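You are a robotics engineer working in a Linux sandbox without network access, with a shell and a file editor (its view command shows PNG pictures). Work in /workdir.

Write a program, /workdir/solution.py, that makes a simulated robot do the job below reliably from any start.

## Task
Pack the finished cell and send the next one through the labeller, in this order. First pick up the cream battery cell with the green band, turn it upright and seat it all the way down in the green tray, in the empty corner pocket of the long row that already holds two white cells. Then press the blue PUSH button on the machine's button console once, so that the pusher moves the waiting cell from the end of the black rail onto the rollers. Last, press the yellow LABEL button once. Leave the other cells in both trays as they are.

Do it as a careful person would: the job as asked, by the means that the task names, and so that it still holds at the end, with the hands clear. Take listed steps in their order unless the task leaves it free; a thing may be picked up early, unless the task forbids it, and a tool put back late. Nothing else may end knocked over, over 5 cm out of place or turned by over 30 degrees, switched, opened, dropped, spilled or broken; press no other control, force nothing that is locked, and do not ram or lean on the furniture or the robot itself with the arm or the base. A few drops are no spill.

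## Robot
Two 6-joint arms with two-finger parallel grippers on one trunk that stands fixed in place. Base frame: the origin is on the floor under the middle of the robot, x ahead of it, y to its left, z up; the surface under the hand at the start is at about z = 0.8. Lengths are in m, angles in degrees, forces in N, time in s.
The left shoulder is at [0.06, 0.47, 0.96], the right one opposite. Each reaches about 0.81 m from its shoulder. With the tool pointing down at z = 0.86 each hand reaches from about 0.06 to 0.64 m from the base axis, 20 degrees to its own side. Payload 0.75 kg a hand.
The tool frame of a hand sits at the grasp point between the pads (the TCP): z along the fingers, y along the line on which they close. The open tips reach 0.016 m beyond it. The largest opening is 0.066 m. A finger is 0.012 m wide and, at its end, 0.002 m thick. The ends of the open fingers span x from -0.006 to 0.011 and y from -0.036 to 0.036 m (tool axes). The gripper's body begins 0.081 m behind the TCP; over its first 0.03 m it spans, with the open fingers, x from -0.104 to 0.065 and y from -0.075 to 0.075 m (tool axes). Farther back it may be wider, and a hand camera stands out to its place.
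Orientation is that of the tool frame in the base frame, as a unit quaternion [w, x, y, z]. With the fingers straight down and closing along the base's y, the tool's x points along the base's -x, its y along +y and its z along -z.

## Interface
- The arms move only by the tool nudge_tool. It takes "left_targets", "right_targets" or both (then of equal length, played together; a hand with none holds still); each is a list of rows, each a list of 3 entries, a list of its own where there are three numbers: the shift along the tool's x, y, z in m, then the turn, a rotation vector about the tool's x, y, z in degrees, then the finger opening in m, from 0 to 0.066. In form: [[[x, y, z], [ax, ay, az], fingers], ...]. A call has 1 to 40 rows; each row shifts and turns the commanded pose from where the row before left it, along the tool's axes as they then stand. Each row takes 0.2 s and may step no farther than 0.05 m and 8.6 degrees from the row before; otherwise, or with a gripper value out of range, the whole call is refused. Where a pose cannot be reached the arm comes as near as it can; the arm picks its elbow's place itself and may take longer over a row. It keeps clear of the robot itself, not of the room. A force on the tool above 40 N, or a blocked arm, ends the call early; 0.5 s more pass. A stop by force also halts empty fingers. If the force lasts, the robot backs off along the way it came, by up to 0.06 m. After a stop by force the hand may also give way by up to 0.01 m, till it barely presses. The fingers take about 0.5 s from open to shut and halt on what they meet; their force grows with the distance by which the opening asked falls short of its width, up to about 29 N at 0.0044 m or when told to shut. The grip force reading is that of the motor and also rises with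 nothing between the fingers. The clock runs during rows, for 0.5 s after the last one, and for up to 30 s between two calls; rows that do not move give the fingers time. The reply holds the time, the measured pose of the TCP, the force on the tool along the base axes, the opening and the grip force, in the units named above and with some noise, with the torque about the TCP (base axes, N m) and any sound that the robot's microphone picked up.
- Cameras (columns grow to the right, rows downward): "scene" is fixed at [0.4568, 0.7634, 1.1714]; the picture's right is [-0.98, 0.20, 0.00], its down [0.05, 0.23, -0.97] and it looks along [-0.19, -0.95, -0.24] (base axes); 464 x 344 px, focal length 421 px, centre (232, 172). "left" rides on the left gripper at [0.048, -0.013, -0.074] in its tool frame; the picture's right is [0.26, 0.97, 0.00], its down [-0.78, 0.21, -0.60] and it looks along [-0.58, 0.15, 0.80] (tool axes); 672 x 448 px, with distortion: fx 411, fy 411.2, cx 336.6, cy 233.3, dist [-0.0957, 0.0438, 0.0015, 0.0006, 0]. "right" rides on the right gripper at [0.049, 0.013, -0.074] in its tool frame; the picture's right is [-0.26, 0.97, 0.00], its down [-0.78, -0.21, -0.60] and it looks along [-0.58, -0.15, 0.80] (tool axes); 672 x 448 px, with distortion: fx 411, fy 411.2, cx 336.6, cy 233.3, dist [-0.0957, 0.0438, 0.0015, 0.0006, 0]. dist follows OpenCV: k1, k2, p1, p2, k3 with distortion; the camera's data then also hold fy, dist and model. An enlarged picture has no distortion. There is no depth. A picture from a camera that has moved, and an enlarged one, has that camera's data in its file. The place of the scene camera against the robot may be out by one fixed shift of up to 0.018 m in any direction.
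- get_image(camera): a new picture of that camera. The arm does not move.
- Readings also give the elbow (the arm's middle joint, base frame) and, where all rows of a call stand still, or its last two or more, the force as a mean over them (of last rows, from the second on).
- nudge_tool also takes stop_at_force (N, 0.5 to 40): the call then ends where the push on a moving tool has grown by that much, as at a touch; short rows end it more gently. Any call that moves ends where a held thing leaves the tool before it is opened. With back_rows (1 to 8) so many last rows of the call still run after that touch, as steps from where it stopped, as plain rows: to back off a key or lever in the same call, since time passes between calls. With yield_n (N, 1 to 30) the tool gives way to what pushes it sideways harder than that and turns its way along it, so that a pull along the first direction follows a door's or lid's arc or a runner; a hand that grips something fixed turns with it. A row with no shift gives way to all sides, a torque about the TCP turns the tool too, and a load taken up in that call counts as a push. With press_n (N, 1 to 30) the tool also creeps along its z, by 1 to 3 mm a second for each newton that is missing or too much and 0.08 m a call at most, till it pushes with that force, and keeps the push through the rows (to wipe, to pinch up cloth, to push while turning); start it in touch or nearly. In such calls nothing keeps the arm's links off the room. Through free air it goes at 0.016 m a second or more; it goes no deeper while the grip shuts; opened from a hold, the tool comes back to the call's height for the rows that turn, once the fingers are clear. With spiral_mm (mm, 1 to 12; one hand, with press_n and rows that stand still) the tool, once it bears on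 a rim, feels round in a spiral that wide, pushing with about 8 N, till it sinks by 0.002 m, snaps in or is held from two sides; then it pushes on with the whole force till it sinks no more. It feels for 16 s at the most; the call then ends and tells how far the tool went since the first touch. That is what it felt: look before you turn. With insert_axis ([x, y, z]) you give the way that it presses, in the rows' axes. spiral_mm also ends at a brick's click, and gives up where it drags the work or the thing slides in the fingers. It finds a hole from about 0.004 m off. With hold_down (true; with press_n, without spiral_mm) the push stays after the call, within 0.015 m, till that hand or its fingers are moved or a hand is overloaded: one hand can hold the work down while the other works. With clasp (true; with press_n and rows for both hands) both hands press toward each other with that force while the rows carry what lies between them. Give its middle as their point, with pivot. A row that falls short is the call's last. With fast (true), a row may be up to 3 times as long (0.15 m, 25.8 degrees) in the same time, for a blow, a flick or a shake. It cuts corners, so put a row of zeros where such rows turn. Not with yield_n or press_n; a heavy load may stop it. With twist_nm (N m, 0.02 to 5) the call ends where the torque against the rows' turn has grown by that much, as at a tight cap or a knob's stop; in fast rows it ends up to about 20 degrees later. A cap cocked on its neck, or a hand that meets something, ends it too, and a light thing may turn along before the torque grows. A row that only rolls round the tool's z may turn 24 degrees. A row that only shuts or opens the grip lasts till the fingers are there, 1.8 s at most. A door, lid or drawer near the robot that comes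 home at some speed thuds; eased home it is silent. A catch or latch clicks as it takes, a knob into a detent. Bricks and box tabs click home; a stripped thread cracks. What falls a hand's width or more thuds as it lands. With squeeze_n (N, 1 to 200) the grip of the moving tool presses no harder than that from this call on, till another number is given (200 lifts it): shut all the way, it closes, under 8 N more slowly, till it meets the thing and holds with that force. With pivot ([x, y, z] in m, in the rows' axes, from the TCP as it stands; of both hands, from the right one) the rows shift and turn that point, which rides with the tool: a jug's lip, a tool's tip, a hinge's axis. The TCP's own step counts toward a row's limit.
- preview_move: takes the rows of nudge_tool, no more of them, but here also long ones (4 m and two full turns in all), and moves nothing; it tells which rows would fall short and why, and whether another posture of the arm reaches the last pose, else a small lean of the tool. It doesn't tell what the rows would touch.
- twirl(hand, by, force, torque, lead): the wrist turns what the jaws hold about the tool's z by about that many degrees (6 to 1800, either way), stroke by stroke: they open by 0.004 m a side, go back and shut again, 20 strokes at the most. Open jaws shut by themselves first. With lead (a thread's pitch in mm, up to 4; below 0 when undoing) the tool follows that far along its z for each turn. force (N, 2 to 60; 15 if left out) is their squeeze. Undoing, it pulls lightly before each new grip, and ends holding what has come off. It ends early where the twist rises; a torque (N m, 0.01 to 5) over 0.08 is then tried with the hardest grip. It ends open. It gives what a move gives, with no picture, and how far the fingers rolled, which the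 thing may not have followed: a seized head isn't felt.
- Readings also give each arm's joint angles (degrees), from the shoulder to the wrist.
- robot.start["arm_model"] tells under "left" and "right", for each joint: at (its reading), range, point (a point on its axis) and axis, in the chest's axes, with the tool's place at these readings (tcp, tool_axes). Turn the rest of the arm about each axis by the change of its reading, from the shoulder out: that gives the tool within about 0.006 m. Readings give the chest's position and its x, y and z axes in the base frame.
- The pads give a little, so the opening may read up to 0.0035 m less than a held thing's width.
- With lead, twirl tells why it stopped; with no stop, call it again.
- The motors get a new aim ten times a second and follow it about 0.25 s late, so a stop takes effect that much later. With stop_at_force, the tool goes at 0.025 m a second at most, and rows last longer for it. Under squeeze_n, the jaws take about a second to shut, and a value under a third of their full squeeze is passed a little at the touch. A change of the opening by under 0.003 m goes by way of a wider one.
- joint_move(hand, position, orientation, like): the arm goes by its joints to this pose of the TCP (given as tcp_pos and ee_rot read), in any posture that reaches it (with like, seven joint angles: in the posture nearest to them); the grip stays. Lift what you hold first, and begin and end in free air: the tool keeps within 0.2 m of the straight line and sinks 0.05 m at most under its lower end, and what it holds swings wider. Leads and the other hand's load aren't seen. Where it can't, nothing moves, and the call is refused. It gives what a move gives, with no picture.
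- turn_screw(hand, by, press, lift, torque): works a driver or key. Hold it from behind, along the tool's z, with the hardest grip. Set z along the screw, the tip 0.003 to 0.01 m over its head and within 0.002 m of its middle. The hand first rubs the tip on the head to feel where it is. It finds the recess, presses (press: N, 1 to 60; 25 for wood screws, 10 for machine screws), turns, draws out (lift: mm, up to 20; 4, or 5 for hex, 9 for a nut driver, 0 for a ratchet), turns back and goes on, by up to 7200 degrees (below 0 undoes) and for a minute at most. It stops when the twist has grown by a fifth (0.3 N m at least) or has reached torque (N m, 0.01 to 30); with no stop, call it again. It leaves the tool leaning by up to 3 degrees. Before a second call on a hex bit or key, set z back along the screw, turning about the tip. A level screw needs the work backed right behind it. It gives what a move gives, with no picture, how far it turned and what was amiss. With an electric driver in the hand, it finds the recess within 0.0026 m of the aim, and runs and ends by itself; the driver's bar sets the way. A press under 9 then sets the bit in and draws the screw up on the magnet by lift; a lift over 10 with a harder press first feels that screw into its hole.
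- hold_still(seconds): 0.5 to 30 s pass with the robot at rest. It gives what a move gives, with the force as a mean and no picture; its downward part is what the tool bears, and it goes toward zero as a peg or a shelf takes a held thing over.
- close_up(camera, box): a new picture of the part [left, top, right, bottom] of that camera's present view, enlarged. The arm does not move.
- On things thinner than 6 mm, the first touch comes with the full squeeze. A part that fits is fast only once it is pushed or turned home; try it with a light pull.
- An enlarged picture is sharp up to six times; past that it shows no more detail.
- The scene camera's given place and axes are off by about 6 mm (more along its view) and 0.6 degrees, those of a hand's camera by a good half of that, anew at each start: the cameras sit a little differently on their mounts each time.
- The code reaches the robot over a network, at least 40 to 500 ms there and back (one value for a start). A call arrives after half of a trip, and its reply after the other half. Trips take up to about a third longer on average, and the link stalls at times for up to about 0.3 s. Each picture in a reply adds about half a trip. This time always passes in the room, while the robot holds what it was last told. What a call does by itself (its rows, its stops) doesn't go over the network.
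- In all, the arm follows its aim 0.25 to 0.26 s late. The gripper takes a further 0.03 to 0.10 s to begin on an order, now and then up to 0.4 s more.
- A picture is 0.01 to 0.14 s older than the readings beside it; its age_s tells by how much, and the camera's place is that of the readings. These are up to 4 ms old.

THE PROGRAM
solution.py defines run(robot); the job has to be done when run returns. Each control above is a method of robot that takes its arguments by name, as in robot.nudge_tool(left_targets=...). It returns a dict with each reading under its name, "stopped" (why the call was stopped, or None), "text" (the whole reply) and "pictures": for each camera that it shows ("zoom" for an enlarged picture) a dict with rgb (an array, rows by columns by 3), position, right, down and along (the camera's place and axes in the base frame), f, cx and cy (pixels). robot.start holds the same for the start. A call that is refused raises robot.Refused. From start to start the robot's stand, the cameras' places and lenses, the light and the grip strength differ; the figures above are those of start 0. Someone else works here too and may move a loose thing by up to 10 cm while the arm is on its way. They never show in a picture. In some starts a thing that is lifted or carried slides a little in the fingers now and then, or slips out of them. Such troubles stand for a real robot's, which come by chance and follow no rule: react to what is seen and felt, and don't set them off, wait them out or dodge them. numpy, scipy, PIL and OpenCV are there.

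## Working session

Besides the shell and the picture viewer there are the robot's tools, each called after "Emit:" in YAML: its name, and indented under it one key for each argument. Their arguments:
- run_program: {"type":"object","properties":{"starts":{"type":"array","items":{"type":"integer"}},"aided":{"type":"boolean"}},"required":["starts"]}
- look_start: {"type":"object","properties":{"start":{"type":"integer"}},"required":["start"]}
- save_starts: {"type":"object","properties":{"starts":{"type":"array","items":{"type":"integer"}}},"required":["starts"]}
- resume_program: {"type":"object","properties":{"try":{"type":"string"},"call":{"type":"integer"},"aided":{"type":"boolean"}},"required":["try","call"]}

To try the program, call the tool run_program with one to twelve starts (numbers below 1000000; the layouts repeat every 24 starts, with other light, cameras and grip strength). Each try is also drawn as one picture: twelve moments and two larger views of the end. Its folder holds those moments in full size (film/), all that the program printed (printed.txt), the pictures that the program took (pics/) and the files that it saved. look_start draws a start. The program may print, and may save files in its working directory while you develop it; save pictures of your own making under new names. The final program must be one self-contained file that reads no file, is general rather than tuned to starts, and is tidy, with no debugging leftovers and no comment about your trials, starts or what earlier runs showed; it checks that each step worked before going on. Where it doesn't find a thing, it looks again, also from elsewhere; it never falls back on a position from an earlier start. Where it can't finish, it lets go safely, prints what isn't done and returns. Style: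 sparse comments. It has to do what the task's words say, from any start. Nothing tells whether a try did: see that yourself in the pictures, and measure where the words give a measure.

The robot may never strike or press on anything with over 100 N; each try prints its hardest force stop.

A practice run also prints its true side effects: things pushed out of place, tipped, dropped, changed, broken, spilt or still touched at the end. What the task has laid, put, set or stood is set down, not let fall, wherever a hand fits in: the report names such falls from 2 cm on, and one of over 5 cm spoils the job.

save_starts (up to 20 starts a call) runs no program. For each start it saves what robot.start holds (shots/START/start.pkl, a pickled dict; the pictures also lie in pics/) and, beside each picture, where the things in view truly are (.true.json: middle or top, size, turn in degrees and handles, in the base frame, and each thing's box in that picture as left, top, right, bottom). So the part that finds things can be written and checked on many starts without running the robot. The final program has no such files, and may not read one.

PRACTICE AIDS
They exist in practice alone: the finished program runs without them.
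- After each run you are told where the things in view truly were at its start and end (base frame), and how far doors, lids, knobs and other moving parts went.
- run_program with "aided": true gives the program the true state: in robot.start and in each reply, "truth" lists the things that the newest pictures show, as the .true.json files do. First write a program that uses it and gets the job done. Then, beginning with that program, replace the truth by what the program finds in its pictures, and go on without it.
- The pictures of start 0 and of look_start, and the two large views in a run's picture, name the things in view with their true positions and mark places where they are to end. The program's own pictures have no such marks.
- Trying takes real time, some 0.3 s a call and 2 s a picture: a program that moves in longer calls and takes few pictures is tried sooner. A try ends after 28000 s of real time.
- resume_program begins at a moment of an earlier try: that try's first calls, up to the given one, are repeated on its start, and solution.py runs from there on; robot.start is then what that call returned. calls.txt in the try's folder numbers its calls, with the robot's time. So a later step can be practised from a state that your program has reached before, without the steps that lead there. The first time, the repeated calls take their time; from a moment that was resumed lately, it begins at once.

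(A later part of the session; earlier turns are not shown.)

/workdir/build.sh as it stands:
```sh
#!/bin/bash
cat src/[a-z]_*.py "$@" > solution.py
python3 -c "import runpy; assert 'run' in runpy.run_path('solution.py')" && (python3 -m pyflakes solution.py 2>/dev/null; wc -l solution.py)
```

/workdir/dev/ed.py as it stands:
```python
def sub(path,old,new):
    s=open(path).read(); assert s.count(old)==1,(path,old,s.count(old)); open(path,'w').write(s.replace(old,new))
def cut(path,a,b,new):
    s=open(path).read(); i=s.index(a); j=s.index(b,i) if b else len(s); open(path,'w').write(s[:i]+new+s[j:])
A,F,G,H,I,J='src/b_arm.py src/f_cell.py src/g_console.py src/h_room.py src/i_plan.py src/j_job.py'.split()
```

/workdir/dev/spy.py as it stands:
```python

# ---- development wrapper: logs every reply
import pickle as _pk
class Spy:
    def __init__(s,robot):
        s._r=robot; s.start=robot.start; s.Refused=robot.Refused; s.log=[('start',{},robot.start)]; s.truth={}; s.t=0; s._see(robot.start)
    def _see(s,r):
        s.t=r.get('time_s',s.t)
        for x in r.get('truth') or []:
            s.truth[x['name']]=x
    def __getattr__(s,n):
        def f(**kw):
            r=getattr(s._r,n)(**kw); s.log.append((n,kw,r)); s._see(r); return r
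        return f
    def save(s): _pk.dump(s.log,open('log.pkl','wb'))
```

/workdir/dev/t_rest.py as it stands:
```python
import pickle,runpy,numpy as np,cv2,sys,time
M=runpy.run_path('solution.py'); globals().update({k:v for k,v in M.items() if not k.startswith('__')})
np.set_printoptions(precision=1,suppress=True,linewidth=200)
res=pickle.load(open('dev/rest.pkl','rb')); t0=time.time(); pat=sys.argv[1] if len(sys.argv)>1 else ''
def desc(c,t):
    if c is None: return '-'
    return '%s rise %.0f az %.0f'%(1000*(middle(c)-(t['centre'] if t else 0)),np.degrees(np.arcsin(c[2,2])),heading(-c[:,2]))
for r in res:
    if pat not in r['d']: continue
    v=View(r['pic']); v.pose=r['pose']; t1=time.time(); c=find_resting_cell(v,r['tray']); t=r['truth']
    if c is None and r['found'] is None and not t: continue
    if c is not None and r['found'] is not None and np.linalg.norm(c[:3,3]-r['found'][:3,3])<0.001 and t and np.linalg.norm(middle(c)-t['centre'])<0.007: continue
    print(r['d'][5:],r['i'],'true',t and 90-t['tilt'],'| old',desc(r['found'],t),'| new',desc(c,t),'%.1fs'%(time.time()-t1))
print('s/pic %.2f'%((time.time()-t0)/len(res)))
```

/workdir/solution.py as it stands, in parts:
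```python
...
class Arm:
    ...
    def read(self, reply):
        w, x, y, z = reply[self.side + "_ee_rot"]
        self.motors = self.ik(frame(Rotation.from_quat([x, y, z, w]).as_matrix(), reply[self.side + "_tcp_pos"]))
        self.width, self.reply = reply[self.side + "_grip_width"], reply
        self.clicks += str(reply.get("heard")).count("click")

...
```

```bash
cd /workdir && timeout 570 python3 dev/t_rest.py | cut -c1-170 | tail -25; ./build.sh dev/spy.py dev/trace.py
```

```text
037_start5 56 true 25 | old [ -6.5   0.8 -18.1] rise 7 az 86 | new [-3.5 -2.4  1.5] rise 26 az 90 3.1s
037_start5 58 true 25 | old - | new [-3.5 -1.9  0.5] rise 25 az 90 3.8s
037_start5 60 true 25 | old [ -4.3   4.8 -10.5] rise 0 az 85 | new [-3.2 -1.7 -0.3] rise 25 az 90 3.6s
037_start5 62 true 25 | old [ -4.4   9.4 -12. ] rise -0 az 85 | new [-3.3 -1.6 -0.2] rise 25 az 89 3.8s
037_start5 66 true 25 | old [ -4.4   8.6 -11.7] rise 0 az 85 | new [-3.2 -1.7 -0.5] rise 25 az 90 3.3s
037_start5 68 true 25 | old [ -6.1   1.4 -18.6] rise 7 az 86 | new [-3.1 -2.   1.3] rise 26 az 89 3.7s
037_start5 70 true 25 | old - | new [-3.2 -1.8  0.7] rise 25 az 90 3.6s
037_start5 72 true 25 | old [ -4.3   4.4 -10.1] rise 0 az 85 | new [-3.1 -1.8  0.6] rise 26 az 89 3.8s
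037_start5 74 true 25 | old [ -4.2   9.5 -12.3] rise -0 az 85 | new [-3.1 -1.6 -0.5] rise 25 az 90 3.9s
037_start5 78 true 25 | old [ -4.6   8.7 -12.1] rise 0 az 85 | new [-3.5 -1.4 -0.9] rise 25 az 90 3.8s
037_start5 80 true 25 | old [ -5.9   1.2 -18.5] rise 8 az 86 | new [-3.1 -2.1  1. ] rise 26 az 89 3.3s
037_start5 83 true 25 | old - | new [-3.1 -1.9  0.7] rise 25 az 89 3.7s
037_start5 85 true 25 | old [ -4.4   4.8 -10.2] rise 0 az 85 | new [-3.3 -1.6 -0.1] rise 25 az 89 3.3s
037_start5 87 true 25 | old [ -4.4   9.8 -12.2] rise -0 az 85 | new [-3.3 -1.6 -0.2] rise 25 az 89 3.6s
037_start5 91 true 25 | old [ -4.7   8.6 -11.7] rise 0 az 85 | new [-3.6 -1.5 -0.7] rise 25 az 90 5.4s
037_start5 93 true 25 | old [ -4.3   3.6 -10.2] rise 0 az 85 | new [-3.  -1.9  0.7] rise 26 az 90 3.5s
037_start5 98 true 25 | old [-4.4  5.1 -7.6] rise 0 az 83 | new [-3.2 -2.   0.6] rise 25 az 90 3.7s
037_start5 103 true 25 | old [ -4.5   3.9 -10. ] rise 0 az 85 | new [-3.3 -1.7  0.6] rise 26 az 89 3.4s
037_start5 105 true 25 | old [ -4.6   9.9 -12.9] rise -0 az 85 | new [-3.3 -1.6 -0.4] rise 25 az 90 3.9s
037_start5 109 true 25 | old [ -4.6   8.5 -12.3] rise 0 az 85 | new [-3.4 -1.6 -0.8] rise 25 az 90 3.5s
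037_start5 111 true 25 | old [ -6.7   1.1 -18.4] rise 7 az 86 | new [-3.6 -2.4  1.3] rise 26 az 90 3.6s
037_start5 113 true 25 | old - | new [-3.3 -1.9  0.8] rise 25 az 90 4.1s
035_start5 56 true 90 | old [-2.7 -1.3 -1.2] rise 89 az 175 | new [ 0.4 -3.1 -1.8] rise 85 az -40 4.0s
035_start6 56 true 90 | old [-3.1  2.8 -0.8] rise 89 az 123 | new [-3.9  0.5 -0.5] rise 86 az -123 3.8s
s/pic 1.58
1454 solution.py
```

Emit:
run_program:
  starts: [216004]
  aided: true

```text
start 216004: the program ran to its end; ended at 233 s after 85 calls; force stops 0; side effects: none; picture: runs/047_start216004/film.png
truly, at the start (base frame, m): labelled cell middle [0.38, 0.145, 0.811], turned 0.0 degrees; green finished tray pocket two top [0.371, 0.017, 0.803], turned 180.0 degrees; blue push button middle [0.517, -0.019, 0.857], slid to -0.0 (shut 0.0, open 0.003); yellow label button middle [0.517, -0.059, 0.857], slid to -0.0 (shut 0.0, open 0.003); stock cell middle [0.371, -0.097, 0.838], turned -90.0 degrees; stock cell middle [0.371, -0.059, 0.838], turned -90.0 degrees; stock cell middle [0.409, -0.097, 0.838], turned -90.0 degrees; green finished tray middle [0.39, -0.04, 0.813], turned 180.0 degrees; new cell middle [0.519, 0.141, 0.838], turned -99.0 degrees; new cell middle [0.519, 0.179, 0.838], turned 94.0 degrees; new cell middle [0.519, 0.103, 0.838], turned -61.0 degrees; new cell middle [0.519, 0.217, 0.838], turned -111.0 degrees; red emergency stop middle [0.517, -0.192, 0.877], slid to 0.0 (shut 0.0, open 0.006); green cycle button middle [0.517, -0.099, 0.857], slid to -0.0 (shut 0.0, open 0.003); white feed button middle [0.517, 0.021, 0.857], slid to -0.0 (shut 0.0, open 0.003); black reset button middle [0.517, -0.139, 0.857], slid to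 -0.0 (shut 0.0, open 0.003)
truly, at the end (base frame, m): labelled cell middle [0.372, 0.018, 0.838], turned 111.0 degrees; green finished tray pocket two top [0.372, 0.017, 0.803], turned 180.0 degrees; blue push button middle [0.517, -0.019, 0.857], slid to -0.0 (shut 0.0, open 0.003); yellow label button middle [0.517, -0.059, 0.857], slid to -0.0 (shut 0.0, open 0.003); stock cell middle [0.371, -0.097, 0.838], turned -90.0 degrees; red emergency stop middle [0.517, -0.192, 0.877], slid to 0.0 (shut 0.0, open 0.006); stock cell middle [0.409, -0.097, 0.838], turned -90.0 degrees; stock cell middle [0.371, -0.059, 0.838], turned -90.0 degrees; new cell middle [0.519, 0.217, 0.838], turned -111.0 degrees; cleaning brush middle [0.52, -0.42, 0.817], turned -96.0 degrees; black reset button middle [0.517, -0.139, 0.857], slid to -0.0 (shut 0.0, open 0.003); new cell middle [0.519, 0.179, 0.838], turned 94.0 degrees
truly, parts that move: blue push button slides from 0 (shut) to 3 (open) mm: -0 at the start, -0 to 3 on the way, -0 at the end; yellow label button slides from 0 (shut) to 3 (open) mm: -0 at the start, -0 to 3 on the way, -0 at the end; red emergency stop slides from 0 (shut) to 6 (open) mm: 0 at the start, 0 to 0 on the way, 0 at the end; green cycle button slides from 0 (shut) to 3 (open) mm: -0 at the start, -0 to -0 on the way, -0 at the end; white feed button slides from 0 (shut) to 3 (open) mm: -0 at the start, -0 to -0 on the way, -0 at the end; black reset button slides from 0 (shut) to 3 (open) mm: -0 at the start, -0 to -0 on the way, -0 at the end; red main switch turns from 0 (shut) to 90 (open) degrees: 90 at the start, 90 to 90 on the way, 90 at the end; red tester probe slides from 0 (shut) to 13 (open) mm: 0 at the start, 0 to 0 on the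 way, 0 at the end
cpu 22 heard [(65, 'click'), (81, 'click')] {'pick': 1, 'feel_in': 1, 'lay_down': 0, 'recover': 0, 'back_away': 0, 'EXC': 0}
```

```bash
cd /workdir && ./build.sh && timeout 570 python3 dev/t_rest.py > /tmp/rest.txt; grep -v "037_start5 .* true 25 .* new \[.*rise 2[56]" /tmp/rest.txt | cut -c1-150 | tail -30; awk 'length>130' solution.py
```

```text
1396 solution.py
037_start4 75 true 0 | old - | new - 0.0s
037_start4 77 true 0 | old - | new - 0.0s
037_start4 79 true 0 | old - | new - 0.0s
037_start4 82 true 0 | old - | new - 0.0s
037_start4 84 true 0 | old - | new - 0.0s
037_start4 86 true 0 | old - | new - 0.0s
037_start4 89 true 0 | old - | new - 0.0s
037_start4 91 true 0 | old - | new - 0.0s
037_start4 93 true 0 | old - | new - 0.0s
037_start4 95 true 0 | old - | new - 0.0s
037_start4 97 true 0 | old - | new - 0.0s
037_start4 100 true 0 | old - | new - 0.0s
037_start4 102 true 0 | old - | new - 0.0s
037_start4 105 true 0 | old - | new - 0.0s
037_start4 107 true 0 | old - | new - 0.0s
037_start4 111 true 0 | old - | new - 0.0s
037_start4 114 true 0 | old - | new - 0.0s
037_start4 117 true 0 | old - | new - 0.0s
037_start4 120 true 0 | old - | new - 0.0s
037_start4 122 true 0 | old - | new - 0.0s
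037_start4 124 true 0 | old - | new - 0.0s
037_start4 127 true 0 | old - | new - 0.0s
037_start4 129 true 0 | old - | new - 0.0s
037_start4 131 true 0 | old - | new - 0.0s
037_start5 40 true 25 | old - | new - 1.0s
037_start5 42 true 25 | old [  1.1  11.3 -14.3] rise 0 az 106 | new [-1.9  2.6 -4.8] rise 22 az 93 3.2s
037_start5 47 true 25 | old [-5.   7.  -9.2] rise 0 az 80 | new [-3.5 -1.2 -1.2] rise 24 az 89 3.0s
035_start5 56 true 90 | old [-2.7 -1.3 -1.2] rise 89 az 175 | new [ 0.4 -3.1 -1.8] rise 85 az -40 3.9s
035_start6 56 true 90 | old [-3.1  2.8 -0.8] rise 89 az 123 | new [-3.9  0.5 -0.5] rise 86 az -123 4.0s
s/pic 1.55
    side, arc, rim = radial(np.repeat([-1, 1], 20) * limb), radial(np.linspace(-0.8, 0.8, 12) * limb), radial(np.arange(32) * np.pi / 16)
```

```bash
cd /workdir && grep -v "^037_start[45] " /tmp/rest.txt | cut -c1-150 | head -14; python3 - <<'E'
exec(open('dev/ed.py').read())
sub(F,'''    side, arc, rim = radial(np.repeat([-1, 1], 20) * limb), radial(np.linspace(-0.8, 0.8, 12) * limb), radial(np.arange(32) * np.pi / 16)
''','''    side, arc = radial(np.repeat([-1, 1], 20) * limb), radial(np.linspace(-0.8, 0.8, 12) * limb)
    rim = radial(np.arange(32) * np.pi / 16)
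''')
E
./build.sh; grep -c "Spy\|_wrap\|pickle" solution.py; cp solution.py dev/final_v2.py
```

```text
037_start2 44 true 0 | old - | new - 0.0s
037_start2 48 true 0 | old - | new - 0.0s
037_start2 98 true 90 | old [-2.1 -0.7 -1.2] rise 89 az -175 | new [ 1.2 -2.6 -1.9] rise 85 az -40 3.7s
035_start5 56 true 90 | old [-2.7 -1.3 -1.2] rise 89 az 175 | new [ 0.4 -3.1 -1.8] rise 85 az -40 3.9s
035_start6 56 true 90 | old [-3.1  2.8 -0.8] rise 89 az 123 | new [-3.9  0.5 -0.5] rise 86 az -123 4.0s
s/pic 1.55
1397 solution.py
0
```

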